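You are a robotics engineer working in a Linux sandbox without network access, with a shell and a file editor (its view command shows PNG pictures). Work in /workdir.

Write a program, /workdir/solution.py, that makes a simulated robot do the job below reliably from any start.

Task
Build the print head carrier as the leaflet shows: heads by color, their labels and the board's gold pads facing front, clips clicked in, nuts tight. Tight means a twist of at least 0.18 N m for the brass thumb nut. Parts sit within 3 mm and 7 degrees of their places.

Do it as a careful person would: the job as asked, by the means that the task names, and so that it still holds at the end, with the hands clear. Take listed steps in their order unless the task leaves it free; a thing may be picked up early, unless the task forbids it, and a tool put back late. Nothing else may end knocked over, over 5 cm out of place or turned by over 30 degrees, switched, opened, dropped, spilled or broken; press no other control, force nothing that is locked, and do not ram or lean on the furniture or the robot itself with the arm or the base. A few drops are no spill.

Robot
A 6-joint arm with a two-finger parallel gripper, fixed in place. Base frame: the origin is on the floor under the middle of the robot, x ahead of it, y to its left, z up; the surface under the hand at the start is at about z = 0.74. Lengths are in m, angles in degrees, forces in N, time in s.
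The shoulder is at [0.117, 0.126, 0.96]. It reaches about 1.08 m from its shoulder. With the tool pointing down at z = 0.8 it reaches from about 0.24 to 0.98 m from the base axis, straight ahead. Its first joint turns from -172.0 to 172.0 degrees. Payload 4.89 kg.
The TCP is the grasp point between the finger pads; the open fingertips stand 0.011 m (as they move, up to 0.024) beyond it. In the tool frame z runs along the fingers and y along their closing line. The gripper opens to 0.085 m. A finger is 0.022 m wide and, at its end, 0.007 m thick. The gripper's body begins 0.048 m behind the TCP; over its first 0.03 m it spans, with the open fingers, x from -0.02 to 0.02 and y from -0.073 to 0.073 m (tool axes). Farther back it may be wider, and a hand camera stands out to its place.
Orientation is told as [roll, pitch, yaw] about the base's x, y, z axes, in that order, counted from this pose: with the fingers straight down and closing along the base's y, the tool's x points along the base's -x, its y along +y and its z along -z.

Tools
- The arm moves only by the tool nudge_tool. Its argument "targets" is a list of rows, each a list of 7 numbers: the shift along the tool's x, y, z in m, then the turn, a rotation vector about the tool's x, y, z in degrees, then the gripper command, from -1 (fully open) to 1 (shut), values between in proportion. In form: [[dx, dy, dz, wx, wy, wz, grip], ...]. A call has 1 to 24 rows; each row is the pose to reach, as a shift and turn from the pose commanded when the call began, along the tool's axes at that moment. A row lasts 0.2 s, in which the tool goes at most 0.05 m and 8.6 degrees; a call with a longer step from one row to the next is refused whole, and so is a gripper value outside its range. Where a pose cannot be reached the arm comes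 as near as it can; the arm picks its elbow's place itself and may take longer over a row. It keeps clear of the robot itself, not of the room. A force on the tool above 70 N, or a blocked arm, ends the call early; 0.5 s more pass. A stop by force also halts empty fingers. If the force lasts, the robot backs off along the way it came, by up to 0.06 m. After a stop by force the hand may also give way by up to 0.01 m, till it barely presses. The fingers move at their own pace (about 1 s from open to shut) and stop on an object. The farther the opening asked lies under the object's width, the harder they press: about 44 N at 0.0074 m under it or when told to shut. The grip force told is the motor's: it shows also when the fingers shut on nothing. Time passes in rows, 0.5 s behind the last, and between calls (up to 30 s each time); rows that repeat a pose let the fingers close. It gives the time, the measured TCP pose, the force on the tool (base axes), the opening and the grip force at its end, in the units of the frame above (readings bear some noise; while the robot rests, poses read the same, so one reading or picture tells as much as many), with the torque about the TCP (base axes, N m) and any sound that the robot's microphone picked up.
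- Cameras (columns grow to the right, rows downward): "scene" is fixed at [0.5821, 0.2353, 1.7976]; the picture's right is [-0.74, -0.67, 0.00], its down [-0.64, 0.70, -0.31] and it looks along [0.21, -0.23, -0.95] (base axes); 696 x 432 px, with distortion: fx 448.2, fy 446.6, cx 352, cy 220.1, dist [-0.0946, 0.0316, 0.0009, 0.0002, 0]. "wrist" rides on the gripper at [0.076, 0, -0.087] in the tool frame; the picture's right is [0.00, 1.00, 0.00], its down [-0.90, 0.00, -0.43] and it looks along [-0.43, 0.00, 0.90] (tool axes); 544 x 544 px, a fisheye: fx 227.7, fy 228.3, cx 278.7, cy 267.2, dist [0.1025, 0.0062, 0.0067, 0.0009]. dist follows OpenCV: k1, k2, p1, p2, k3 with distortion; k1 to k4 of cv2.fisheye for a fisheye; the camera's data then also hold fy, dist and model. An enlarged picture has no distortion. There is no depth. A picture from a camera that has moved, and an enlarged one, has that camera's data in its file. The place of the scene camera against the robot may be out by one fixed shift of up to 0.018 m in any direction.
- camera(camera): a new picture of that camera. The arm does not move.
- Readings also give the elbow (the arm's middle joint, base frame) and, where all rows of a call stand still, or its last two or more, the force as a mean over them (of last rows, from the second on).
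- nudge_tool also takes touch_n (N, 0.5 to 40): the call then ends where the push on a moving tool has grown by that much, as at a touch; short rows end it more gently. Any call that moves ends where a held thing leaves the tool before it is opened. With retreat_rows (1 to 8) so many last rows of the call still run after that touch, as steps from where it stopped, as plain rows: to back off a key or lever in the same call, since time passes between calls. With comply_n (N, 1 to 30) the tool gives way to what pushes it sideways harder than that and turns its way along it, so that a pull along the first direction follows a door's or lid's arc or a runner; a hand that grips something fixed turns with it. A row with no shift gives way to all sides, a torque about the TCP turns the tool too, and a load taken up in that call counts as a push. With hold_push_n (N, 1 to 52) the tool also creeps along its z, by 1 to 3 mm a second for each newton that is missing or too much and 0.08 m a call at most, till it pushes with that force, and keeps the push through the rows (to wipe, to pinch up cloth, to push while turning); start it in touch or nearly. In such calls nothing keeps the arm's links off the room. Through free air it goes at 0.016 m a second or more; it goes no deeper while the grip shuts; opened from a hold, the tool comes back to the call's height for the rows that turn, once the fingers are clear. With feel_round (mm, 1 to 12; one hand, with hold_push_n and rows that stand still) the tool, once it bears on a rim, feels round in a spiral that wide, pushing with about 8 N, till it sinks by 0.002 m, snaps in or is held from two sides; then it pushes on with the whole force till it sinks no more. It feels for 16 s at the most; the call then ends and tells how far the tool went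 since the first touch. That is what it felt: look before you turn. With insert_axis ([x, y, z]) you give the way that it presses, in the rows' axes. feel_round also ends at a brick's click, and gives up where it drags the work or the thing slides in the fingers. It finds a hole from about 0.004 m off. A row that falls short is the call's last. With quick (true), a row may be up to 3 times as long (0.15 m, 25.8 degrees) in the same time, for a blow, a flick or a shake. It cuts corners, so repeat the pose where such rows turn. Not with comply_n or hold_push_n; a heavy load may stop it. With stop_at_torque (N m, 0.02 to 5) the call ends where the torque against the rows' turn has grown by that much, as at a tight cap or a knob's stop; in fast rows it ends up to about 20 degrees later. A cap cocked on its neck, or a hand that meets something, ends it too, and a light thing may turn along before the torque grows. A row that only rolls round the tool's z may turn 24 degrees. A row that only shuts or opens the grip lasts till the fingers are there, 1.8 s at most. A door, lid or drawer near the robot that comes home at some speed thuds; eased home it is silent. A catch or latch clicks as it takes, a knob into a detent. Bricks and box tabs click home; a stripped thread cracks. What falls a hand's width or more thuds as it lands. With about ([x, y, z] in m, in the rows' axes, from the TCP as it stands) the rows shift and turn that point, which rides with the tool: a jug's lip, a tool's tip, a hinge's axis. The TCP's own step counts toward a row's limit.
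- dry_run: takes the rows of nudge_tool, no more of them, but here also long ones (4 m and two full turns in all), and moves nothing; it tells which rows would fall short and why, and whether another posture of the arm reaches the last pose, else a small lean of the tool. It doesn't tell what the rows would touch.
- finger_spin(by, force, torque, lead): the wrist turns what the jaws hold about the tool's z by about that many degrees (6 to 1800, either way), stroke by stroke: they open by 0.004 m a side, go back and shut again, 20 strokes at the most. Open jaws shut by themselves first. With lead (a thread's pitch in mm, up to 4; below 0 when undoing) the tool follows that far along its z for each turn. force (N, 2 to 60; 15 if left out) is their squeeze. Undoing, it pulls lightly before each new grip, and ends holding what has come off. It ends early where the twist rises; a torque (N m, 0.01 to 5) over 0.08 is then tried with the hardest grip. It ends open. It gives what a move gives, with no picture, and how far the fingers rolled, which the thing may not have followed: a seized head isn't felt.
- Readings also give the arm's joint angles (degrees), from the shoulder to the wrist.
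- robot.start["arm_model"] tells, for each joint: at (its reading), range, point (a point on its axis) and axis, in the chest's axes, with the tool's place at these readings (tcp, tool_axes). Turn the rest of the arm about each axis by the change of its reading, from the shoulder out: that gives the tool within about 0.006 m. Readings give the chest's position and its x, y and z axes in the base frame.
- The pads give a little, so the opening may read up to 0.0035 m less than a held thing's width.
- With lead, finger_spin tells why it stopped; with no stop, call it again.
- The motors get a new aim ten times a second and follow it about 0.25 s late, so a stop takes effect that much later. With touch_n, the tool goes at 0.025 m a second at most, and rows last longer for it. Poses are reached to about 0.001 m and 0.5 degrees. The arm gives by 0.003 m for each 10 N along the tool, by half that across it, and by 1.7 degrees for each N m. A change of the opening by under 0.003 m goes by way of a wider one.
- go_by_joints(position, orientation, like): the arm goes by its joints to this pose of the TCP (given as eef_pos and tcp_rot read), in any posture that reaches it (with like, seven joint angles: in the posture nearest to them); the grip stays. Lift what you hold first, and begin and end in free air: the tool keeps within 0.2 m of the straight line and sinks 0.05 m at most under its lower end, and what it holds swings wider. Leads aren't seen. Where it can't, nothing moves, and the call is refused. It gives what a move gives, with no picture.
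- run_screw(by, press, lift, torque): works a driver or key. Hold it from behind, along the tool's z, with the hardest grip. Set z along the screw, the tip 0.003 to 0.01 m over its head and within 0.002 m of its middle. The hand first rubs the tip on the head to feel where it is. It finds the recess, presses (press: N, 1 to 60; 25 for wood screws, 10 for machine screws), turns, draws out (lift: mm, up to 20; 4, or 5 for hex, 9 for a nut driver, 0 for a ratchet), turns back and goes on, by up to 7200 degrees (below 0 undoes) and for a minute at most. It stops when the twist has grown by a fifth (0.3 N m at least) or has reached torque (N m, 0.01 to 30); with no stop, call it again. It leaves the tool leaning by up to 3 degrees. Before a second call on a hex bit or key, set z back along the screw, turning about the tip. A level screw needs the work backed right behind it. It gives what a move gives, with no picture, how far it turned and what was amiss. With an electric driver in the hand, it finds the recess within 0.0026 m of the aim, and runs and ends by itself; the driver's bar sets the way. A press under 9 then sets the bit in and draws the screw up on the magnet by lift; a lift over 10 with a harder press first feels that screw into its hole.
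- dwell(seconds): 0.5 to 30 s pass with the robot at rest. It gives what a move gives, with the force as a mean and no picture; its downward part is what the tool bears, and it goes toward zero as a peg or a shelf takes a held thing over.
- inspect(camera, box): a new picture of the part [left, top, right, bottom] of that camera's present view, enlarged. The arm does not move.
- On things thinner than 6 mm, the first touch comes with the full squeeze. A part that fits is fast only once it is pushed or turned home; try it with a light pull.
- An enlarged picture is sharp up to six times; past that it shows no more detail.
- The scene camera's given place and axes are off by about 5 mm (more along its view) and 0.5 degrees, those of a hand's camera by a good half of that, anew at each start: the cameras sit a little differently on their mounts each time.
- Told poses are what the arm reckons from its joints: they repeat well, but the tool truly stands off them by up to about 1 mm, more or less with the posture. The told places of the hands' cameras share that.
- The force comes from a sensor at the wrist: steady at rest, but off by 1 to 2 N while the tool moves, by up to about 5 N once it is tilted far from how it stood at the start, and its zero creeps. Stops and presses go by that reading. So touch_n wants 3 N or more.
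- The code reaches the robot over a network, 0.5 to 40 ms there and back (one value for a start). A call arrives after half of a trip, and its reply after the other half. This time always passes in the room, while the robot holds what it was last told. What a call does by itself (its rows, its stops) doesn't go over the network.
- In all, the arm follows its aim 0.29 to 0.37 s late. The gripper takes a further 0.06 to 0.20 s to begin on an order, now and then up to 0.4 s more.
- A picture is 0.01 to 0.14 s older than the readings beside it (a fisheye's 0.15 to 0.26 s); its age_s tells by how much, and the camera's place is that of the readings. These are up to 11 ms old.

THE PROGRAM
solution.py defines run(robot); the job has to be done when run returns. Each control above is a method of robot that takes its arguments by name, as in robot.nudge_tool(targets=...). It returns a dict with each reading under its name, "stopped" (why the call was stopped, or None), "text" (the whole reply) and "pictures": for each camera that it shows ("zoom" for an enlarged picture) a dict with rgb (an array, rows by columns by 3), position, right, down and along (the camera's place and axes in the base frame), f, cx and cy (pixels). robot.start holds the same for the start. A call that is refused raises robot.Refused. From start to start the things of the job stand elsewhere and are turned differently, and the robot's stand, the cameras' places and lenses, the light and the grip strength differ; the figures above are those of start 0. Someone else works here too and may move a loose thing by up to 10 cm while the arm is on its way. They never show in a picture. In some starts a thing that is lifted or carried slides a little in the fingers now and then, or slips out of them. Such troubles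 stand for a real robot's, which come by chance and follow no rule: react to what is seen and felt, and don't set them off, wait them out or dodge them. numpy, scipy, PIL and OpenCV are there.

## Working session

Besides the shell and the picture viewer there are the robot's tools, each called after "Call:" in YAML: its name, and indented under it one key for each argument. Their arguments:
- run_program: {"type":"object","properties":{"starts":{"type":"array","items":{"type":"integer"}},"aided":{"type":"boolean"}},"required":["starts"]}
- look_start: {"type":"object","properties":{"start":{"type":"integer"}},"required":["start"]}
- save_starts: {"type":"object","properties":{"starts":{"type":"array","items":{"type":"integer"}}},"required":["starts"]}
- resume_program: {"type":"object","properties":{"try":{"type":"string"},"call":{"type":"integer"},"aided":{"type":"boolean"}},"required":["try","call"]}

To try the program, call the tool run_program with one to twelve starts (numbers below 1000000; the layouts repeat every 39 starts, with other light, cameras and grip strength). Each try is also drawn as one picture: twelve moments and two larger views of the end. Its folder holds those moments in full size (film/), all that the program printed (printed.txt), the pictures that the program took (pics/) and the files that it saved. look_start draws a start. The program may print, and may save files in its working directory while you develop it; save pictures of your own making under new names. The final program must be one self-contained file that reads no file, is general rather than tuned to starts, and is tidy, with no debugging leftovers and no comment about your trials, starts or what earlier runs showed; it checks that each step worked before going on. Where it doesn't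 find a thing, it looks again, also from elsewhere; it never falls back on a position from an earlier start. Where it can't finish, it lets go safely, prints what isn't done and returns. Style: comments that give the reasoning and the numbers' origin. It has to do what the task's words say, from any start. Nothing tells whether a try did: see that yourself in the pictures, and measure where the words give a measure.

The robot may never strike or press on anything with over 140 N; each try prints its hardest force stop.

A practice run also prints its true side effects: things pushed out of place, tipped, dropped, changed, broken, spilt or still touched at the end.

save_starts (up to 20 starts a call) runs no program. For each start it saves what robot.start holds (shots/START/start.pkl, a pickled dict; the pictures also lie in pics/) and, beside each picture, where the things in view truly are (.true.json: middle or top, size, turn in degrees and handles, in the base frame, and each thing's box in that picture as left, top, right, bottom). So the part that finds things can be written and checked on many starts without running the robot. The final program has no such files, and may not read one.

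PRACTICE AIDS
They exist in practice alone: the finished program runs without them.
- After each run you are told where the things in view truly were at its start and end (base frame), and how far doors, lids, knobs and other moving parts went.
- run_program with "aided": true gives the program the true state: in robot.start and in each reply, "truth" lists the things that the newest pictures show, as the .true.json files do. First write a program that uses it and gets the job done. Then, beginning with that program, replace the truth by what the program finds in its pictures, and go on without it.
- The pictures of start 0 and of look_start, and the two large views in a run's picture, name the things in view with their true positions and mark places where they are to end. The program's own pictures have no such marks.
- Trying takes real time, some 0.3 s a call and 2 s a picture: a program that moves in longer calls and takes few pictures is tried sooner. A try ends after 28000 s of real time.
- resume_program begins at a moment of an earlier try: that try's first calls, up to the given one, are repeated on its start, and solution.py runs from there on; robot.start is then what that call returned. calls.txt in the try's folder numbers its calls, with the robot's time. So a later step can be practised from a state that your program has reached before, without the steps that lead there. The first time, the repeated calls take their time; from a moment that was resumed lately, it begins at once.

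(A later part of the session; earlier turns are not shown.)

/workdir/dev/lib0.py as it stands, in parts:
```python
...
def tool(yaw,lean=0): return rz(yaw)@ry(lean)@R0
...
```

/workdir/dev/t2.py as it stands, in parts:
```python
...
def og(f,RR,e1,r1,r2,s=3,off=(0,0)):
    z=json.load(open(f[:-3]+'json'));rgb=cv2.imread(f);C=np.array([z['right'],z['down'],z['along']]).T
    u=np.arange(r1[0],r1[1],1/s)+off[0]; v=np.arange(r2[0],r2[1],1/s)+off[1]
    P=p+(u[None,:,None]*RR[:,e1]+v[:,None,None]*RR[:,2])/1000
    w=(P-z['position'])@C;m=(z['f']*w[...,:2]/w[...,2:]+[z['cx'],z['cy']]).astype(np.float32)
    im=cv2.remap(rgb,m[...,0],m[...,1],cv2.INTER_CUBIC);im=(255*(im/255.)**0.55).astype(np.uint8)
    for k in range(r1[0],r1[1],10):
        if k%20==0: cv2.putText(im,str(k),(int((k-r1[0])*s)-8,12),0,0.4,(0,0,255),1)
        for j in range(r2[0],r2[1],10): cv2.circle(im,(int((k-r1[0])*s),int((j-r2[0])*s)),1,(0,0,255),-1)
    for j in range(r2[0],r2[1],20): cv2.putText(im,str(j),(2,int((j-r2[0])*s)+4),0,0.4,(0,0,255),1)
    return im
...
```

View /workdir/dev/m.png

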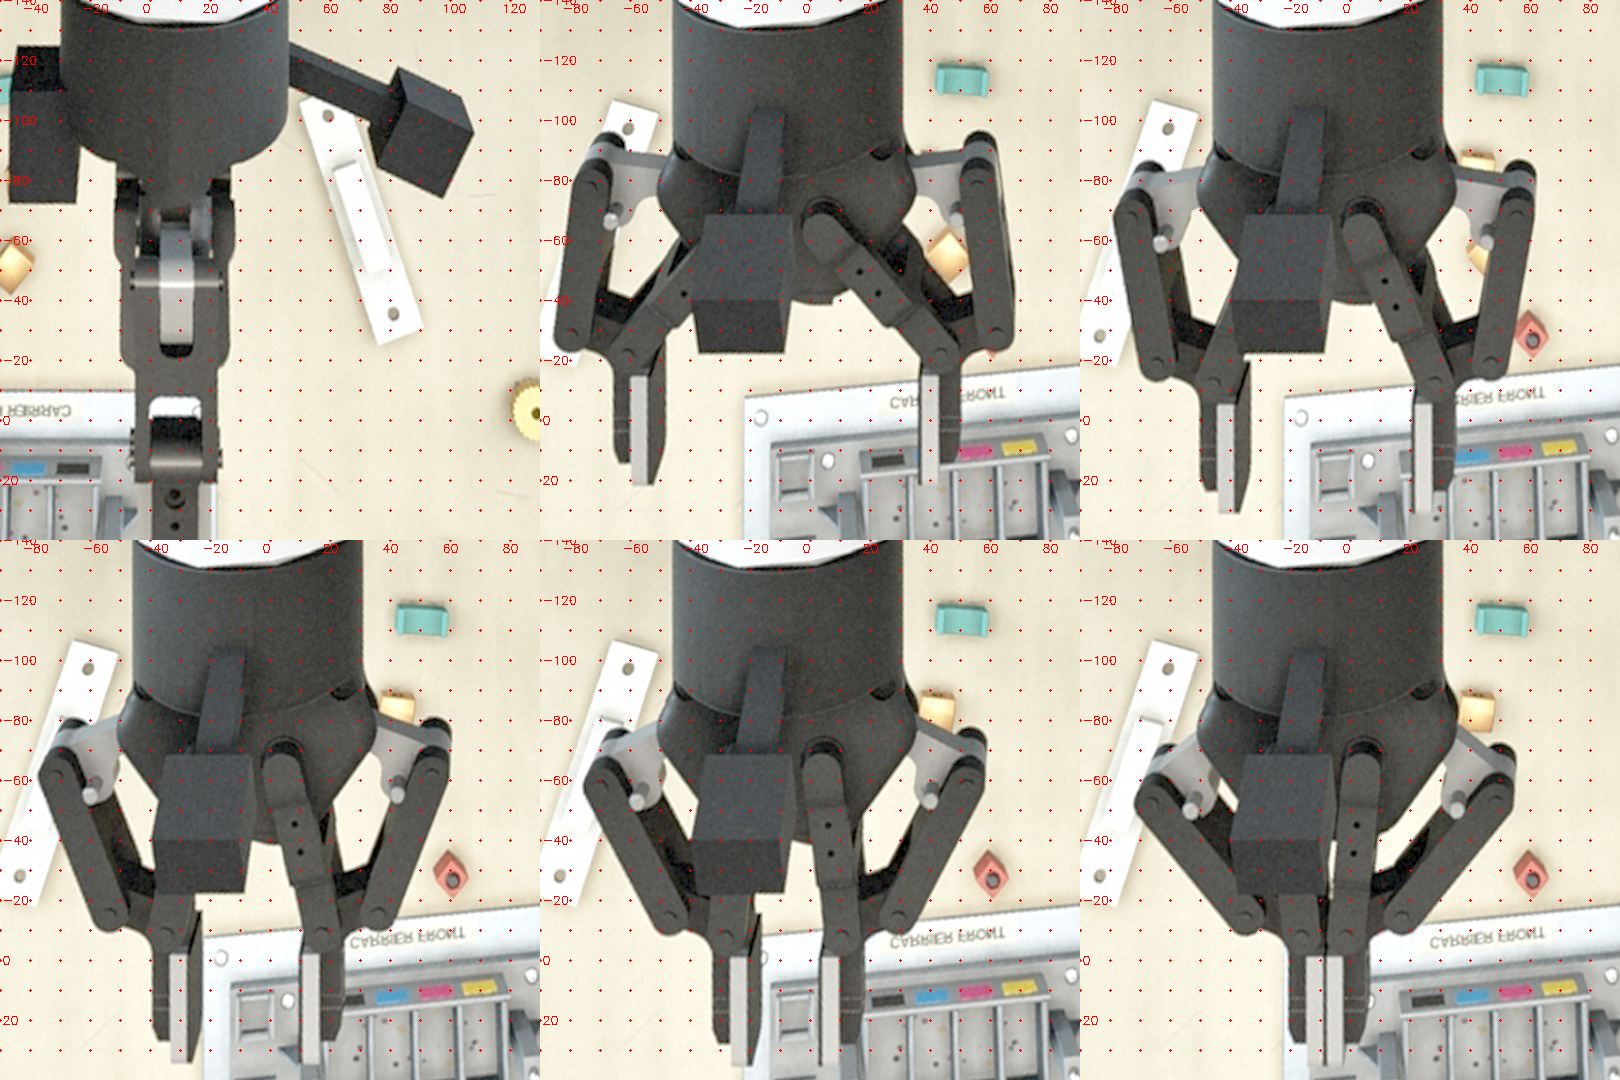

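```bash
cd /workdir
mkdir -p src; cat > src/10_geometry.py <<'EOF'
import itertools

import cv2
import numpy as np
from scipy.ndimage import gaussian_filter1d
from scipy.spatial.transform import Rotation

# ---------------------------------------------------------------------------
# Geometry. Lengths are in mm, angles in degrees, poses are 4 x 4 matrices.
# ---------------------------------------------------------------------------

X, Y, Z = np.eye(3)
TABLE = 740.0  # height of the bench top, from the task


def pose(axes=np.eye(3), place=(0, 0, 0)):
    result = np.eye(4)
    result[:3, :3], result[:3, 3] = axes, place
    return result


def shift(*place):
    return pose(place=np.ravel(place))


def turn(axis, angle):
    return pose(Rotation.from_rotvec(axis * float(angle), degrees=True).as_matrix())


def twist(six):
    """The pose given by a shift and a rotation vector."""
    return pose(Rotation.from_rotvec(six[3:], degrees=True).as_matrix(), six[:3])


def untwist(frame):
    return np.r_[frame[:3, 3], Rotation.from_matrix(frame[:3, :3]).as_rotvec(degrees=True)]


def inv(frame):
    return pose(frame[:3, :3].T, -frame[:3, :3].T @ frame[:3, 3])


def moved(frame, points):
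    return np.asarray(points, float) @ frame[:3, :3].T + frame[:3, 3]


def norm(vector):
    return np.linalg.norm(vector, axis=-1)


def unit(vector):
    return vector / np.maximum(norm(vector), 1e-9)[..., None]


def apart(a, b):
    """Distance and angle between two poses."""
    six = untwist(inv(a) @ b)
    return norm(six[:3]), norm(six[3:])


def heading(frame):
    return np.degrees(np.arctan2(frame[1, 0], frame[0, 0]))


def on_table(x, y, yaw):
    return shift(x, y, TABLE) @ turn(Z, yaw)


def corners(box):
    """The corners of a box given as (x0, x1, y0, y1, z0, z1)."""
    return np.array(list(itertools.product(box[0:2], box[2:4], box[4:6])), float)


class Solid:
    """A set of boxes in space, for tests of room and of sight."""

    def __init__(self, middle, axes, half):
        self.middle, self.axes, self.half = middle, axes, half

    @staticmethod
    def of(boxes, frame=np.eye(4)):
        boxes = np.array(boxes, float).reshape(-1, 3, 2)
        return Solid(moved(frame, boxes.mean(2)), np.tile(frame[:3, :3], (len(boxes), 1, 1)),
                     abs(boxes[:, :, 1] - boxes[:, :, 0]) / 2)

    @staticmethod
    def join(solids):
        solids = [Solid.of([])] + list(solids)
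        return Solid(*(np.concatenate([getattr(s, key) for s in solids])
                       for key in ("middle", "axes", "half")))

    def gap(self, other, most=30.0):
        """Room between two solids by separating axes, up to `most`; below 0 they overlap."""
        offset = other.middle[None] - self.middle[:, None]
        i, j = np.nonzero(norm(offset) - norm(self.half)[:, None] - norm(other.half)[None] < most)
        if not len(i):
            return most
        a, b = self.axes[i].transpose(0, 2, 1), other.axes[j].transpose(0, 2, 1)
        ways = np.concatenate([a, b, np.cross(a[:, :, None], b[:, None]).reshape(-1, 9, 3)], 1)
        ways = unit(np.where(norm(ways)[..., None] > 1e-3, ways, a[:, :1]))
        room = (abs(ways @ offset[i, j][..., None])
                - abs(ways @ self.axes[i]) @ self.half[i][..., None]
                - abs(ways @ other.axes[j]) @ other.half[j][..., None])
        return min(most, room.max(1).min())

    def hides(self, eye, points, margin=0.3):
        """Which points are hidden from the eye; the margin keeps a box off its own edges."""
        hidden = np.zeros(len(points), bool)
        for middle, axes, half in zip(self.middle, self.axes, self.half - margin):
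            start = (points - middle) @ axes
            way = (eye - points) @ axes + 1e-9
            low, high = (-half - start) / way, (half - start) / way
            enter, leave = np.minimum(low, high).max(1), np.maximum(low, high).min(1)
            hidden |= (enter < leave) & (leave > 0) & (enter < 1)
        return hidden


class Shape:
    """A rigid thing: boxes that take up room, and short pieces of edge that show in pictures."""

    def __init__(self, piece=4.0):
        self.piece, self.boxes, self.rows = piece, [], []

    def line(self, a, b, face, other=None, radius=0.0):
        """An edge between two faces with these normals, or a marking on one face."""
        a, b = np.array(a, float), np.array(b, float)
        trim = min(radius + 0.7, norm(b - a) / 4) / norm(b - a)  # corners blur: leave them out
        cuts = np.linspace(trim, 1 - trim, 1 + max(1, round(norm(b - a) / self.piece)))
        for s, t in zip(cuts, cuts[1:]):
            self.rows.append(np.r_[a + s * (b - a), a + t * (b - a), face,
                                   face if other is None else other, radius])
        return self

    def ring(self, points, face):
        for a, b in zip(points, np.roll(points, -1, 0)):
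            self.line(a, b, face)
        return self

    def circle(self, middle, axis, radius, rim=False):
        """A hole's mouth or, with `rim`, the end of a cylinder."""
        across = np.roll(axis, 1)
        angles = np.linspace(0, 2 * np.pi, 25 if rim else 11)
        out = np.outer(np.cos(angles), across) + np.outer(np.sin(angles), np.cross(axis, across))
        ends = middle + out * radius / np.cos(angles[1] / 2) ** (2 / 3)  # chords straddle the arc
        for k in range(len(angles) - 1):
            side = unit(out[k] + out[k + 1]) if rim else axis
            self.rows.append(np.r_[ends[k], ends[k + 1], axis, side, 0])
        return self

    def block(self, *box):
        self.boxes.append(box)
        return self

    def box(self, *box, radius=0.6, foot=True):
        """A box with rounded edges; without `foot` its lower edges don't show."""
        limits = np.sort(np.reshape(box, (3, 2)), axis=1)
        for along, (s, t) in itertools.product(range(3), itertools.product((0, 1), repeat=2)):
            i, j = (along + 1) % 3, (along + 2) % 3
            ends = np.zeros((2, 3))
            ends[:, along], ends[:, i], ends[:, j] = limits[along], limits[i, s], limits[j, t]
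            if foot or ends[:, 2].max() > limits[2, 0]:
                self.line(*ends, np.eye(3)[i] * (2 * s - 1), np.eye(3)[j] * (2 * t - 1), radius)
        return self.block(*limits.ravel())

    def done(self):
        self.rows, self.solid = np.array(self.rows), Solid.of(self.boxes)
        self.points = np.concatenate([corners(box) for box in self.boxes])
        self.low, self.high = self.points.min(0), self.points.max(0)
        self.size, self.middle = self.high - self.low, (self.high + self.low) / 2
        return self

    def at(self, frame):
        return Solid.of(self.boxes, frame)

    def seen_from(self, eye):
        """The ends of the edge pieces that face the eye, and which of them are outline.

        A rounded edge shows as outline where the line of sight grazes it, else at its middle.
        """
        ends, first, second, radius = np.split(self.rows, [6, 9, 12], axis=1)
        ends = ends.reshape(-1, 2, 3)
        sight = unit(eye - ends.mean(1))
        facing = np.c_[(sight * first).sum(1), (sight * second).sum(1)]
        outline = (facing.max(1) > 0) & (facing.min(1) <= 0)
        graze = unit(np.cross(ends[:, 1] - ends[:, 0], sight))
        graze *= np.sign((graze * (first + second)).sum(1))[:, None]
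        out = np.where(outline[:, None], graze, unit(first + second))
        shown = (facing.max(1) > 0.05) & ~self.solid.hides(eye, ends.mean(1))
        ends = ends + (radius * (out - first - second))[:, None]
        return ends[shown], outline[shown]


EOF
cat > src/30_arm.py <<'EOF'
# ---------------------------------------------------------------------------
# The arm and its hand
# ---------------------------------------------------------------------------

DOWN = pose(np.diag([-1.0, 1.0, -1.0]))  # the tool at roll = pitch = yaw = 0
FULL_OPENING = 85.0
# The hand camera's nominal place and axes (right, down, along) in the tool frame.
MOUNT = pose(np.array([Y, unit(np.array([-0.9027, 0, -0.4303])),
                       unit(np.array([-0.4303, 0, 0.9027]))]).T, (76.4, 0, -86.2))


def tool_pose(place, yaw, lean=0.0):
    """The tool at this place; a lean above 0 swings the fingers away from the camera's side."""
    return shift(place) @ turn(Z, yaw) @ turn(Y, -lean) @ DOWN


def fingertip(opening):
    """How far the fingertips stand beyond the TCP: they move on an arc (from side views)."""
    return np.interp(opening, [0, 21, 34, 55, 70, 85], [24.5, 24.2, 23.3, 20.5, 16.7, 11.0])


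def hand_boxes(opening):
    """The hand in the tool frame (from side views): pads first, then links, body, camera, plug."""
    y, tip = opening / 2, fingertip(opening)
    finger = [(-11, 11, y, y + 7.3, tip - 37.5, tip),
              (-8, 8, y + 7, y + 14, tip - 43, tip - 7),
              (-15, 15, y, min(y + 37, 76), tip - 55, tip - 41),
              (-19, 19, y / 2, min(y + 49, 76), tip - 72, tip - 55),
              (-20, 20, 0, min(y + 63, 76), tip - 115, tip - 72)]
    return ([(a, b, s * c, s * d, e, f) for a, b, c, d, e, f in finger for s in (1, -1)]
            + [(-40, 40, -40, 40, -190, -86), (60, 102, -16, 16, -130, -80),
               (-56, -30, -16, 16, -140, -80)])


class Kinematics:
    """Closed-form kinematics of the arm in its elbow-up posture, sized from arm_model."""

    def __init__(self, start):
        model = start["arm_model"]
        point, axis = 1000 * np.array(model["point"]), np.array(model["axis"])
        self.base = 1000 * np.array(start["chest position"]) + point[0]
        self.upper = norm(np.cross(point[3] - point[1], axis[1]))
        self.fore = norm(np.cross(point[4] - point[3], axis[1]))
        self.aside = (point[5] - point[0]) @ axis[1]
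        self.link = abs((point[6] - point[5]) @ axis[5])
        self.tool = (1000 * np.array(model["tcp"]) - point[5]) @ axis[6]
        self.roll_limit = model["range"][6][1] - 3

    def wrist(self, place, way):
        """For a TCP and tool axis: the last joints' crossing, the arm plane's normal, axis 5."""
        cross = place - self.tool * way
        x, y, _ = cross - self.base
        swing = np.arctan2(y, x) - np.arcsin(min(1.0, self.aside / np.hypot(x, y)))
        normal = np.array([-np.sin(swing), np.cos(swing), 0])
        return cross, normal, unit(np.cross(way, normal))

    def roll(self, tool):
        """The last joint's angle."""
        way = tool[:3, 2]
        fifth = self.wrist(tool[:3, 3], way)[2]
        return np.degrees(np.arctan2(tool[:3, 1] @ fifth, tool[:3, 1] @ np.cross(fifth, way)))

    def pose_of(self, place, way, roll):
        fifth = self.wrist(place, way)[2]
        return pose(np.c_[-fifth, np.cross(fifth, way), way], place) @ turn(Z, roll)

    def spare(self, tool):
        """How much reach is left at this pose; below 0 the arm can't take it."""
        cross, normal, fifth = self.wrist(tool[:3, 3], tool[:3, 2])
        span = norm(cross - self.link * fifth - self.aside * normal - self.base)
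        if abs(self.roll(tool)) > self.roll_limit or abs(tool[:3, 2] @ normal) > 0.85:
            return -100.0  # at the roll's stop, or near the wrist's singularity
        return min(self.upper + self.fore - span, span - 230)  # folded closer, it meets itself

    def links(self, tool):
        """The wrist's housings (about 90 mm across) and the forearm's end, as boxes."""
        way = tool[:3, 2]
        cross, normal, fifth = self.wrist(tool[:3, 3], way)
        second = pose(np.c_[fifth, np.cross(way, fifth), way], cross)
        first = pose(np.c_[fifth, normal, np.cross(fifth, normal)], cross - self.link * fifth)
        return Solid.join([Solid.of([(-55, 60, -45, 45, -45, 55)], second),
                           Solid.of([(-45, 45, -190, 60, -45, 45)], first)])

    def between(self, a, b, step, swing=8.0):
        """Poses from a to b on a straight line; the roll never passes through its stop."""
        rolls = self.roll(a), self.roll(b)
        tilt = np.degrees(norm(b[:3, 2] - a[:3, 2]))
        count = int(max(norm(b[:3, 3] - a[:3, 3]) / step, tilt / swing)) + 1
        while True:
            way = [self.pose_of(a[:3, 3] + s * (b[:3, 3] - a[:3, 3]),
                                unit(a[:3, 2] + s * (b[:3, 2] - a[:3, 2])),
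                                rolls[0] + s * (rolls[1] - rolls[0]))
                   for s in np.arange(count + 1) / count]
            worst = max(apart(p, q)[1] for p, q in zip(way, way[1:]))
            if worst <= swing:
                return way[1:]
            count = max(count + 1, int(count * worst / swing))


class Hand:
    """Drives the arm to poses in the base frame; nudge_tool itself only takes relative rows."""

    def __init__(self, robot):
        self.robot, self.arm = robot, Kinematics(robot.start)
        self.reply, self.grip = robot.start, FULL_OPENING
        self.aim = self.measured

    @property
    def measured(self):
        axes = Rotation.from_euler("xyz", self.reply["tcp_rot"], degrees=True).as_matrix()
        return pose(axes, 1000 * np.array(self.reply["eef_pos"])) @ DOWN

    @property
    def opening(self):
        return 1000 * self.reply["opening"]

    @property
    def force(self):
        return np.array(self.reply["contact_force"])

    def note(self, reply, aim=None):
        """Takes in a reply. Rows count from the aim, which a stop or a short row resets."""
        self.reply = reply
        if aim is None or reply["stopped"]:
            self.aim = self.measured
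            return reply
        distance, angle = apart(aim, self.measured)
        if norm(self.force) > 6:  # the arm gives under load, so its pose says little of the aim
            self.aim = aim
        elif distance > 2 or angle > 1:
            self.aim = self.measured
        else:  # readings and aim are both off by about 0.3 mm; a blend is better than either
            self.aim = aim @ twist(0.4 * untwist(inv(aim) @ self.measured))
        return reply

    def rows(self, poses, grip=None, **options):
        """Runs through the poses, a row each; tells whether nothing stopped the arm."""
        self.grip = self.grip if grip is None else grip
        command = float(np.clip(1 - 2 * self.grip / FULL_OPENING, -1, 1))
        for k in range(0, len(poses), 20):  # at most 24 rows and under half a turn a call
            part = poses[k:k + 20]
            targets = [[*map(float, untwist(inv(self.aim) @ p) / [1000, 1000, 1000, 1, 1, 1]),
                        command] for p in part]
            if self.note(self.robot.nudge_tool(targets=targets, **options), part[-1])["stopped"]:
                return False
        return True

    def go(self, *stations, step=42.0, grip=None, **options):
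        """Goes on straight lines through the stations and lets the arm settle."""
        poses = [self.aim]
        for station in stations:
            poses += self.arm.between(poses[-1], station, step)
        return self.rows(poses[1:] + poses[-1:], grip, **options)

    def set_grip(self, opening):
        return self.rows([self.aim] * 2, opening)


EOF
cat > src/40_sight.py <<'EOF'
# ---------------------------------------------------------------------------
# Pictures, and fitting shapes to their edges
# ---------------------------------------------------------------------------

class View:
    """An enlarged (hence undistorted) picture of the hand camera."""

    def __init__(self, picture, tool, opening):
        self.rgb, self.focal = picture["rgb"], picture["f"]
        self.centre = np.array([picture["cx"], picture["cy"]])
        axes = Rotation.from_matrix(np.c_[picture["right"], picture["down"], picture["along"]])
        self.told = pose(axes.as_matrix(), 1000 * np.array(picture["position"]))
        self.camera, self.tool, self.opening = self.told, tool, opening
        # The square root evens out the grain between light and shade.
        self.tone = cv2.GaussianBlur(16 * np.sqrt(self.rgb.astype(np.float32) + 4), (0, 0), 0.6)

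    @property
    def eye(self):
        return self.camera[:3, 3]

    def pixels(self, seen):
        """Pixels of points given in the camera's frame."""
        return self.focal * seen[..., :2] / np.maximum(seen[..., 2:], 1.0) + self.centre

    def project(self, points):
        return self.pixels(moved(inv(self.camera), points))

    def inside(self, pixels, margin=4):
        return ((pixels > margin) & (pixels < np.array(self.rgb.shape[1::-1]) - margin)).all(-1)

    def on_plane(self, pixels, height):
        rays = np.concatenate([(pixels - self.centre) / self.focal,
                               np.ones(np.shape(pixels)[:-1] + (1,))], -1) @ self.camera[:3, :3].T
        return self.eye + rays * ((height - self.eye[2]) / np.minimum(rays[..., 2:], -1e-3))

    def scale(self, point):
        """Pixels per mm at a point."""
        return self.focal / max(moved(inv(self.camera), point)[2], 1.0)

    def fingers(self):
        return Solid.of(hand_boxes(self.opening)[:10], self.tool)

    def edges(self, ends, reach):
        """For each piece (two pixels), the likeliest edge within `reach` pixels across it.

        Colours are averaged along the piece first, which brings faint edges out of the grain.
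        Gives the edge's pixel, the piece's normal and a weight from 0 to 1.
        """
        along = ends[:, 1] - ends[:, 0]
        normal = unit(np.c_[-along[:, 1], along[:, 0]])
        offsets = np.arange(-np.ceil(reach) - 2, np.ceil(reach) + 2.1, 0.5)
        grid = (ends[:, 0, None, None] + np.linspace(0, 1, 8)[:, None, None] * along[:, None, None]
                + offsets[:, None] * normal[:, None, None]).astype(np.float32)
        colours = cv2.remap(self.tone, grid.reshape(len(ends), -1, 2), None, cv2.INTER_LINEAR,
                            borderMode=cv2.BORDER_REPLICATE).reshape(len(ends), 8, -1, 3).mean(1)
        slope = 2 * norm(gaussian_filter1d(colours, 1.0, axis=1, order=1))
        peak = (slope >= np.roll(slope, 1, 1)) & (slope > np.roll(slope, -1, 1))
        # Beyond a clear contrast, nearness counts for more than strength.
        merit = (peak * np.minimum(slope, 12 + 0.1 * slope) * np.exp(-(offsets / reach) ** 2)
                 * (abs(offsets) <= reach))
        best, rows = np.clip(merit.argmax(1), 1, len(offsets) - 2), np.arange(len(ends))
        before, at, after = (slope[rows, best + k] for k in (-1, 0, 1))
        found = offsets[best] + 0.25 * (before - after) / np.minimum(before - 2 * at + after, -1e-6)
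        weight = (merit.max(1) > 0) * np.clip((at - 2) / 8, 0, 1)  # the grain's slope is about 2
        return ends.mean(1) + found[:, None] * normal, normal, weight


def fit(shape, views, place, spread, reaches, blockers=None, inner=0.4):
    """Fits a shape to the edges in the views, by Gauss-Newton steps with ever shorter reach.

    place(values, k) gives the shape's pose in the frame of camera k; the values start at 0 and
    are expected within `spread`. blockers[k] is what stands in the way, in that camera's frame.
    Edges inside the outline count by `inner`. Gives the values and the share of the outline
    that lies on an edge.
    """
    spread = np.array(spread, float)
    values, support = np.zeros(len(spread)), 0.0
    for reach in reaches:
        slopes, misses, weights, outlines = [], [], [], []
        for k, view in enumerate(views):
            frame = place(values, k)
            ends, outline = shape.seen_from(inv(frame)[:3, 3])
            seen = moved(frame, ends)
            pixels = view.pixels(seen)
            keep = view.inside(pixels).all(1) & (norm(pixels[:, 1] - pixels[:, 0]) > 1)
            if blockers:
                keep &= ~blockers[k].hides(np.zeros(3), seen.mean(1), -0.3)
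            if keep.sum() < 4:
                continue
            middle, scale = ends[keep].mean(1), view.focal / seen[keep, :, 2].mean()
            found, normal, weight = view.edges(pixels[keep], max(1.5, reach * scale))
            per_mm = max(scale, 2.0)  # coarser pictures can't place an edge any better

            def miss(trial):
                return ((view.pixels(moved(place(trial, k), middle)) - found) * normal).sum(1)

            now = miss(values)
            slopes.append(np.array([miss(values + 0.01 * e) - now
                                    for e in np.eye(len(values))]).T / 0.01 / per_mm)
            misses.append(now / per_mm)
            weights.append(weight)
            outlines.append(outline[keep])
        if not misses:
            return values, 0.0
        slope, miss_mm, weight, outline = map(np.concatenate, (slopes, misses, weights, outlines))
        step = np.zeros(len(values))
        for _ in range(6):  # Cauchy weights drop wrong matches; a good one is off by 0.25 mm
            left = miss_mm + slope @ step
            trust = (weight * np.where(outline, 1, inner) / 0.25 ** 2
                     / (1 + (left / (0.35 * reach)) ** 2))
            step = -np.linalg.solve((slope.T * trust) @ slope + np.diag(spread ** -2),
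                                    (slope.T * trust) @ miss_mm + values / spread ** 2)
        values = values + step
        hit = (abs(miss_mm + slope @ step) < 0.4) * np.minimum(2 * weight, 1)
        support = hit[outline].sum() / max(outline.sum(), 8)
    return values, support


EOF
cat > dev/pfit.py <<'EOF'
# measure the parts' sizes from run 005
for f in ('10_geometry','30_arm','40_sight'): exec(open(f'src/{f}.py').read())
import pickle
np.set_printoptions(precision=2,suppress=True,linewidth=200)
L=pickle.load(open('runs/005_start5/log.pkl','rb'))
import json
TR={}
for t in json.load(open('shots/5/pics/000_scene.true.json'))['things']: TR.setdefault(t['name'],t)
def S(): return Shape(3)
def b(x,y,z0,z1): return (-x/2,x/2,-y/2,y/2,z0,z1)
M={
'rod bearing':(dict(r=0.7,bz=12,br=4),lambda r,bz,br:S().box(*b(18,20,0,20),radius=r).circle(np.array([9,0,bz]),X,br).circle(np.array([-9,0,bz]),-X,br)),
'oil felt':(dict(r=0.9,bz=12,br=4),lambda r,bz,br:S().box(*b(14,20,0,20),radius=r).circle(np.array([7,0,bz]),X,br).circle(np.array([-7,0,bz]),-X,br)),
'bearing cover':(dict(r=0.4,t=6,hx=56,hy=16,hr=3.5,px=54,r2=1,h=18),lambda r,t,hx,hy,hr,px,r2,h:S().box(*b(132,28,0,t),radius=r).box(*b(hx,hy,t,h),radius=r2,foot=False).circle(np.array([px,0,t]),Z,hr).circle(np.array([-px,0,t]),Z,hr)),
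'contact board':(dict(t=2,bx=70,by=36,bz=6,jx=70,jy=9,jz=20),lambda t,bx,by,bz,jx,jy,jz:S().box(*b(96,t,6,52),radius=0.3).box(*b(bx,by,0,bz)).box(-jx/2,jx/2,1.3,jy,bz,jz,foot=False).box(-jx/2,jx/2,-jy,-1.3,bz,jz,foot=False)),
'brass thumb nut':(dict(R=12.6,hr=3.2),lambda R,hr:S().block(-9,9,-9,9,0,16).circle(16*Z,Z,R,True).circle(0*Z,-Z,R,True).circle(16*Z,Z,hr)),
'encoder fork':(dict(r=0.7,h=17,y=3.5,t=27),lambda r,h,y,t:S().box(*b(16,22,0,h),radius=r).box(-8,8,y,11,h,t,radius=r,foot=False).box(-8,8,-11,-y,h,t,radius=r,foot=False)),
'line sensor':(dict(r=0.7,h=24,lr=4.5),lambda r,h,lr:S().box(*b(14,14,0,h),radius=r).circle(h*Z,Z,lr)),
'cable clamp':(dict(r=0.7,h=18,y=11,t=24),lambda r,h,y,t:S().box(*b(14,30,0,h),radius=r).box(-7,7,y,15,h,t,radius=r,foot=False).box(-7,7,-15,-y,h,t,radius=r,foot=False)),
'belt anchor':(dict(r=0.7,h=20.5),lambda r,h:S().box(*b(32,12,0,h),radius=r)),
'cyan print head':(dict(r=0.7,x=20,y=44,h=64),lambda r,x,y,h:S().box(*b(x,y,0,h),radius=r)),
'black print head':(dict(r=0.7,x=20,y=44,h=64),lambda r,x,y,h:S().box(*b(x,y,0,h),radius=r)),
'latch bar':(dict(r=0.5,h=14.5,px=58,hr=3.3),lambda r,h,px,hr:S().box(*b(132,18,0,h),radius=r).circle(np.array([px,0,h]),Z,hr).circle(np.array([-px,0,h]),Z,hr)),
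}
V={n:[View(l['pic'],pose(l['R'],l['p']*1000),85) for l in L if l['tag']==n] for n in M}
T={n:on_table(*np.array(TR[n]['centre'][:2])*1000,TR[n]['yaw']) for n in M}
fix=np.zeros(6)
def flat(v): return twist([v[0],v[1],0,0,0,v[2]])
for rnd in range(3):
  F=[]
  for n in ['bearing cover','cyan print head','encoder fork','cable clamp','rod bearing','black print head','line sensor']:
    sh=M[n][1](**M[n][0]).done()
    v,s=fit(sh,V[n],lambda v,k:inv(V[n][k].told@twist(fix+v[3:]))@T[n]@flat(v),[1,1,1,2,2,2,.02,.02,.05],[4,3,2,1,1,.5] if rnd==0 else [1,.5,.5])
    T[n]=T[n]@flat(v);F.append(v[3:])
    if rnd==2: print(n,v,s)
  fix=fix+np.median(F,0);print(fix)
ims=[]
for n,(p,mk) in M.items():
    keys=list(p);pv=np.array([p[k] for k in keys],float);D=np.zeros((4,3));y=np.r_[np.zeros(3),pv,D.ravel()]
    def frames(y): return [shift(y[-12:].reshape(4,3)[k])@inv(V[n][k].told@twist(fix))@T[n]@flat(y) for k in range(4)]
    for reach in (2,2,1.5,1,1,0.6,0.5):
        sh=mk(*y[3:-12]).done();rows=len(sh.rows);obs=[]
        def pts(y,k,idx):
            s=mk(*y[3:-12]).done()
            if len(s.rows)!=rows: return None
            fr=frames(y)[k];s.solid=Solid.of([]);s.rows=s.rows[idx];e,o=s.seen_from(inv(fr)[:3,3])
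            return V[n][k].pixels(moved(fr,e)),o
        J=[];R=[];W=[]
        for k in range(4):
            fr=frames(y)[k];eye=inv(fr)[:3,3];m=sh.rows[:,:6].reshape(-1,2,3).mean(1);sg=unit(eye-m)
            idx=np.where((np.maximum((sg*sh.rows[:,6:9]).sum(1),(sg*sh.rows[:,9:12]).sum(1))>0.1)&~sh.solid.hides(eye,m))[0]
            px,o=pts(y,k,idx);sc=V[n][k].focal/norm(eye);q,nn,w=V[n][k].edges(px,reach*sc);w=w*V[n][k].inside(px).all(1)*np.where(o,1,0.3)
            r=((px.mean(1)-q)*nn).sum(1)/sc;j=[]
            for e in np.eye(len(y)):
                a=pts(y+1e-3*e,k,idx);sgn=1
                if a is None: a=pts(y-1e-3*e,k,idx);sgn=-1
                j.append(sgn*(((a[0].mean(1)-q)*nn).sum(1)/sc-r)/1e-3)
            J.append(np.array(j).T);R.append(r);W.append(w)
        J,R,W=map(np.concatenate,(J,R,W));J=np.clip(J,-5,5);d=np.zeros(len(y));pr=np.r_[np.ones(3)*.01,np.ones(len(pv))*.1,np.ones(12)*8]
        y0=np.r_[y[:-12]*0,y[-12:]]
        for it in range(6):
            w=W/0.0625/(1+((R+J@d)/(0.35*reach))**2);d=-np.linalg.solve((J.T*w)@J+np.diag(pr),(J.T*w)@R+pr*y0)
        y=y+d
    print(n,y[:3],{k:round(float(a),2) for k,a in zip(keys,y[3:-12])},y[-12:].std())
    sh=mk(*y[3:-12]).done();k=1;fr=frames(y)[k];e,o=sh.seen_from(inv(fr)[:3,3]);im=(255*(V[n][k].rgb/255.)**0.6).astype(np.uint8)
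    for u in V[n][k].pixels(moved(fr,e.mean(1))): cv2.circle(im,tuple(int(a) for a in np.round(u*8)),9,(0,255,0),-1,cv2.LINE_AA,3)
    ims.append(im[...,::-1][120:400,120:400] if max(sh.size)<40 else cv2.resize(im[...,::-1],(420,420),interpolation=cv2.INTER_AREA))
ims=[cv2.resize(i,(420,420)) for i in ims]
cv2.imwrite('dev/m.png',np.vstack([np.hstack(ims[k:k+4]) for k in(0,4,8)]))
EOF
time python3 dev/pfit.py
```

```text
[ 4.52  0.32 -3.04 -0.    0.    0.01]
[ 4.63  0.26 -3.15 -0.    0.01  0.01]
bearing cover [-0.   -0.   -0.01  0.05  0.31  0.76  0.    0.01  0.01] 0.9290957722827056
cyan print head [-0.    0.   -0.01 -0.13 -0.14 -0.01  0.    0.01  0.04] 0.9279883628667787
encoder fork [ 0.    0.   -0.13  0.02 -0.01 -0.23 -0.    0.    0.  ] 0.9111102983063343
cable clamp [-0.    0.   -0.01 -0.12 -0.11 -0.54 -0.    0.    0.01] 0.9966794473153574
rod bearing [-0.    0.    0.03 -0.11  0.06  0.24 -0.    0.    0.  ] 0.9296003341674804
black print head [ 0.   -0.   -0.01  0.    0.06  0.12 -0.    0.01  0.04] 0.9880555618640988
line sensor [ 0.   -0.    0.05  0.15 -0.02 -0.88  0.    0.    0.  ] 0.9513888888888888
[ 4.63  0.25 -3.16 -0.    0.01  0.02]
rod bearing [-0.08 -0.07 -0.5 ] {'r': 0.77, 'bz': 13.41, 'br': 4.37} 0.1547356204494736
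oil felt [0.27 1.16 0.35] {'r': 1.22, 'bz': 13.69, 'br': 4.35} 0.1374547865311006
bearing cover [-0.14  0.05  0.02] {'r': 0.13, 't': 5.72, 'hx': 54.44, 'hy': 14.55, 'hr': 3.53, 'px': 54.11, 'r2': -1.75, 'h': 16.78} 0.24720023864247714
contact board [-0.32 -0.68 -0.04] {'t': 0.23, 'bx': 70.53, 'by': 39.32, 'bz': 5.14, 'jx': 71.28, 'jy': 8.03, 'jz': 17.4} 0.524207110055531
brass thumb nut [-1.3  -0.73  0.32] {'R': 12.91, 'hr': 3.26} 0.08667578893578443
encoder fork [ 0.07  0.1  -0.32] {'r': 0.87, 'h': 17.17, 'y': 2.95, 't': 27.26} 0.1417997987014138
line sensor [ 0.07 -0.11 -0.63] {'r': 0.96, 'h': 24.11, 'lr': 4.47} 0.1696291103835369
cable clamp [-0.    0.05 -0.1 ] {'r': 0.88, 'h': 18.03, 'y': 11.03, 't': 24.29} 0.1062889514246635
belt anchor [-0.82 -0.29  0.02] {'r': 0.86, 'h': 22.1} 0.22027475900995575
cyan print head [-0.1  -0.07 -0.01] {'r': 1.75, 'x': 20.43, 'y': 44.52, 'h': 64.75} 0.1990722082756427
black print head [-0.    0.05 -0.06] {'r': 0.94, 'x': 20.06, 'y': 44.09, 'h': 64.18} 0.13400460921425825
latch bar [ 0.12 -0.51  0.37] {'r': 1.09, 'h': 15.53, 'px': 58.12, 'hr': 3.63} 0.22304106563816684
real	0m30.361s
user	0m29.861s
sys	0m0.484s
```

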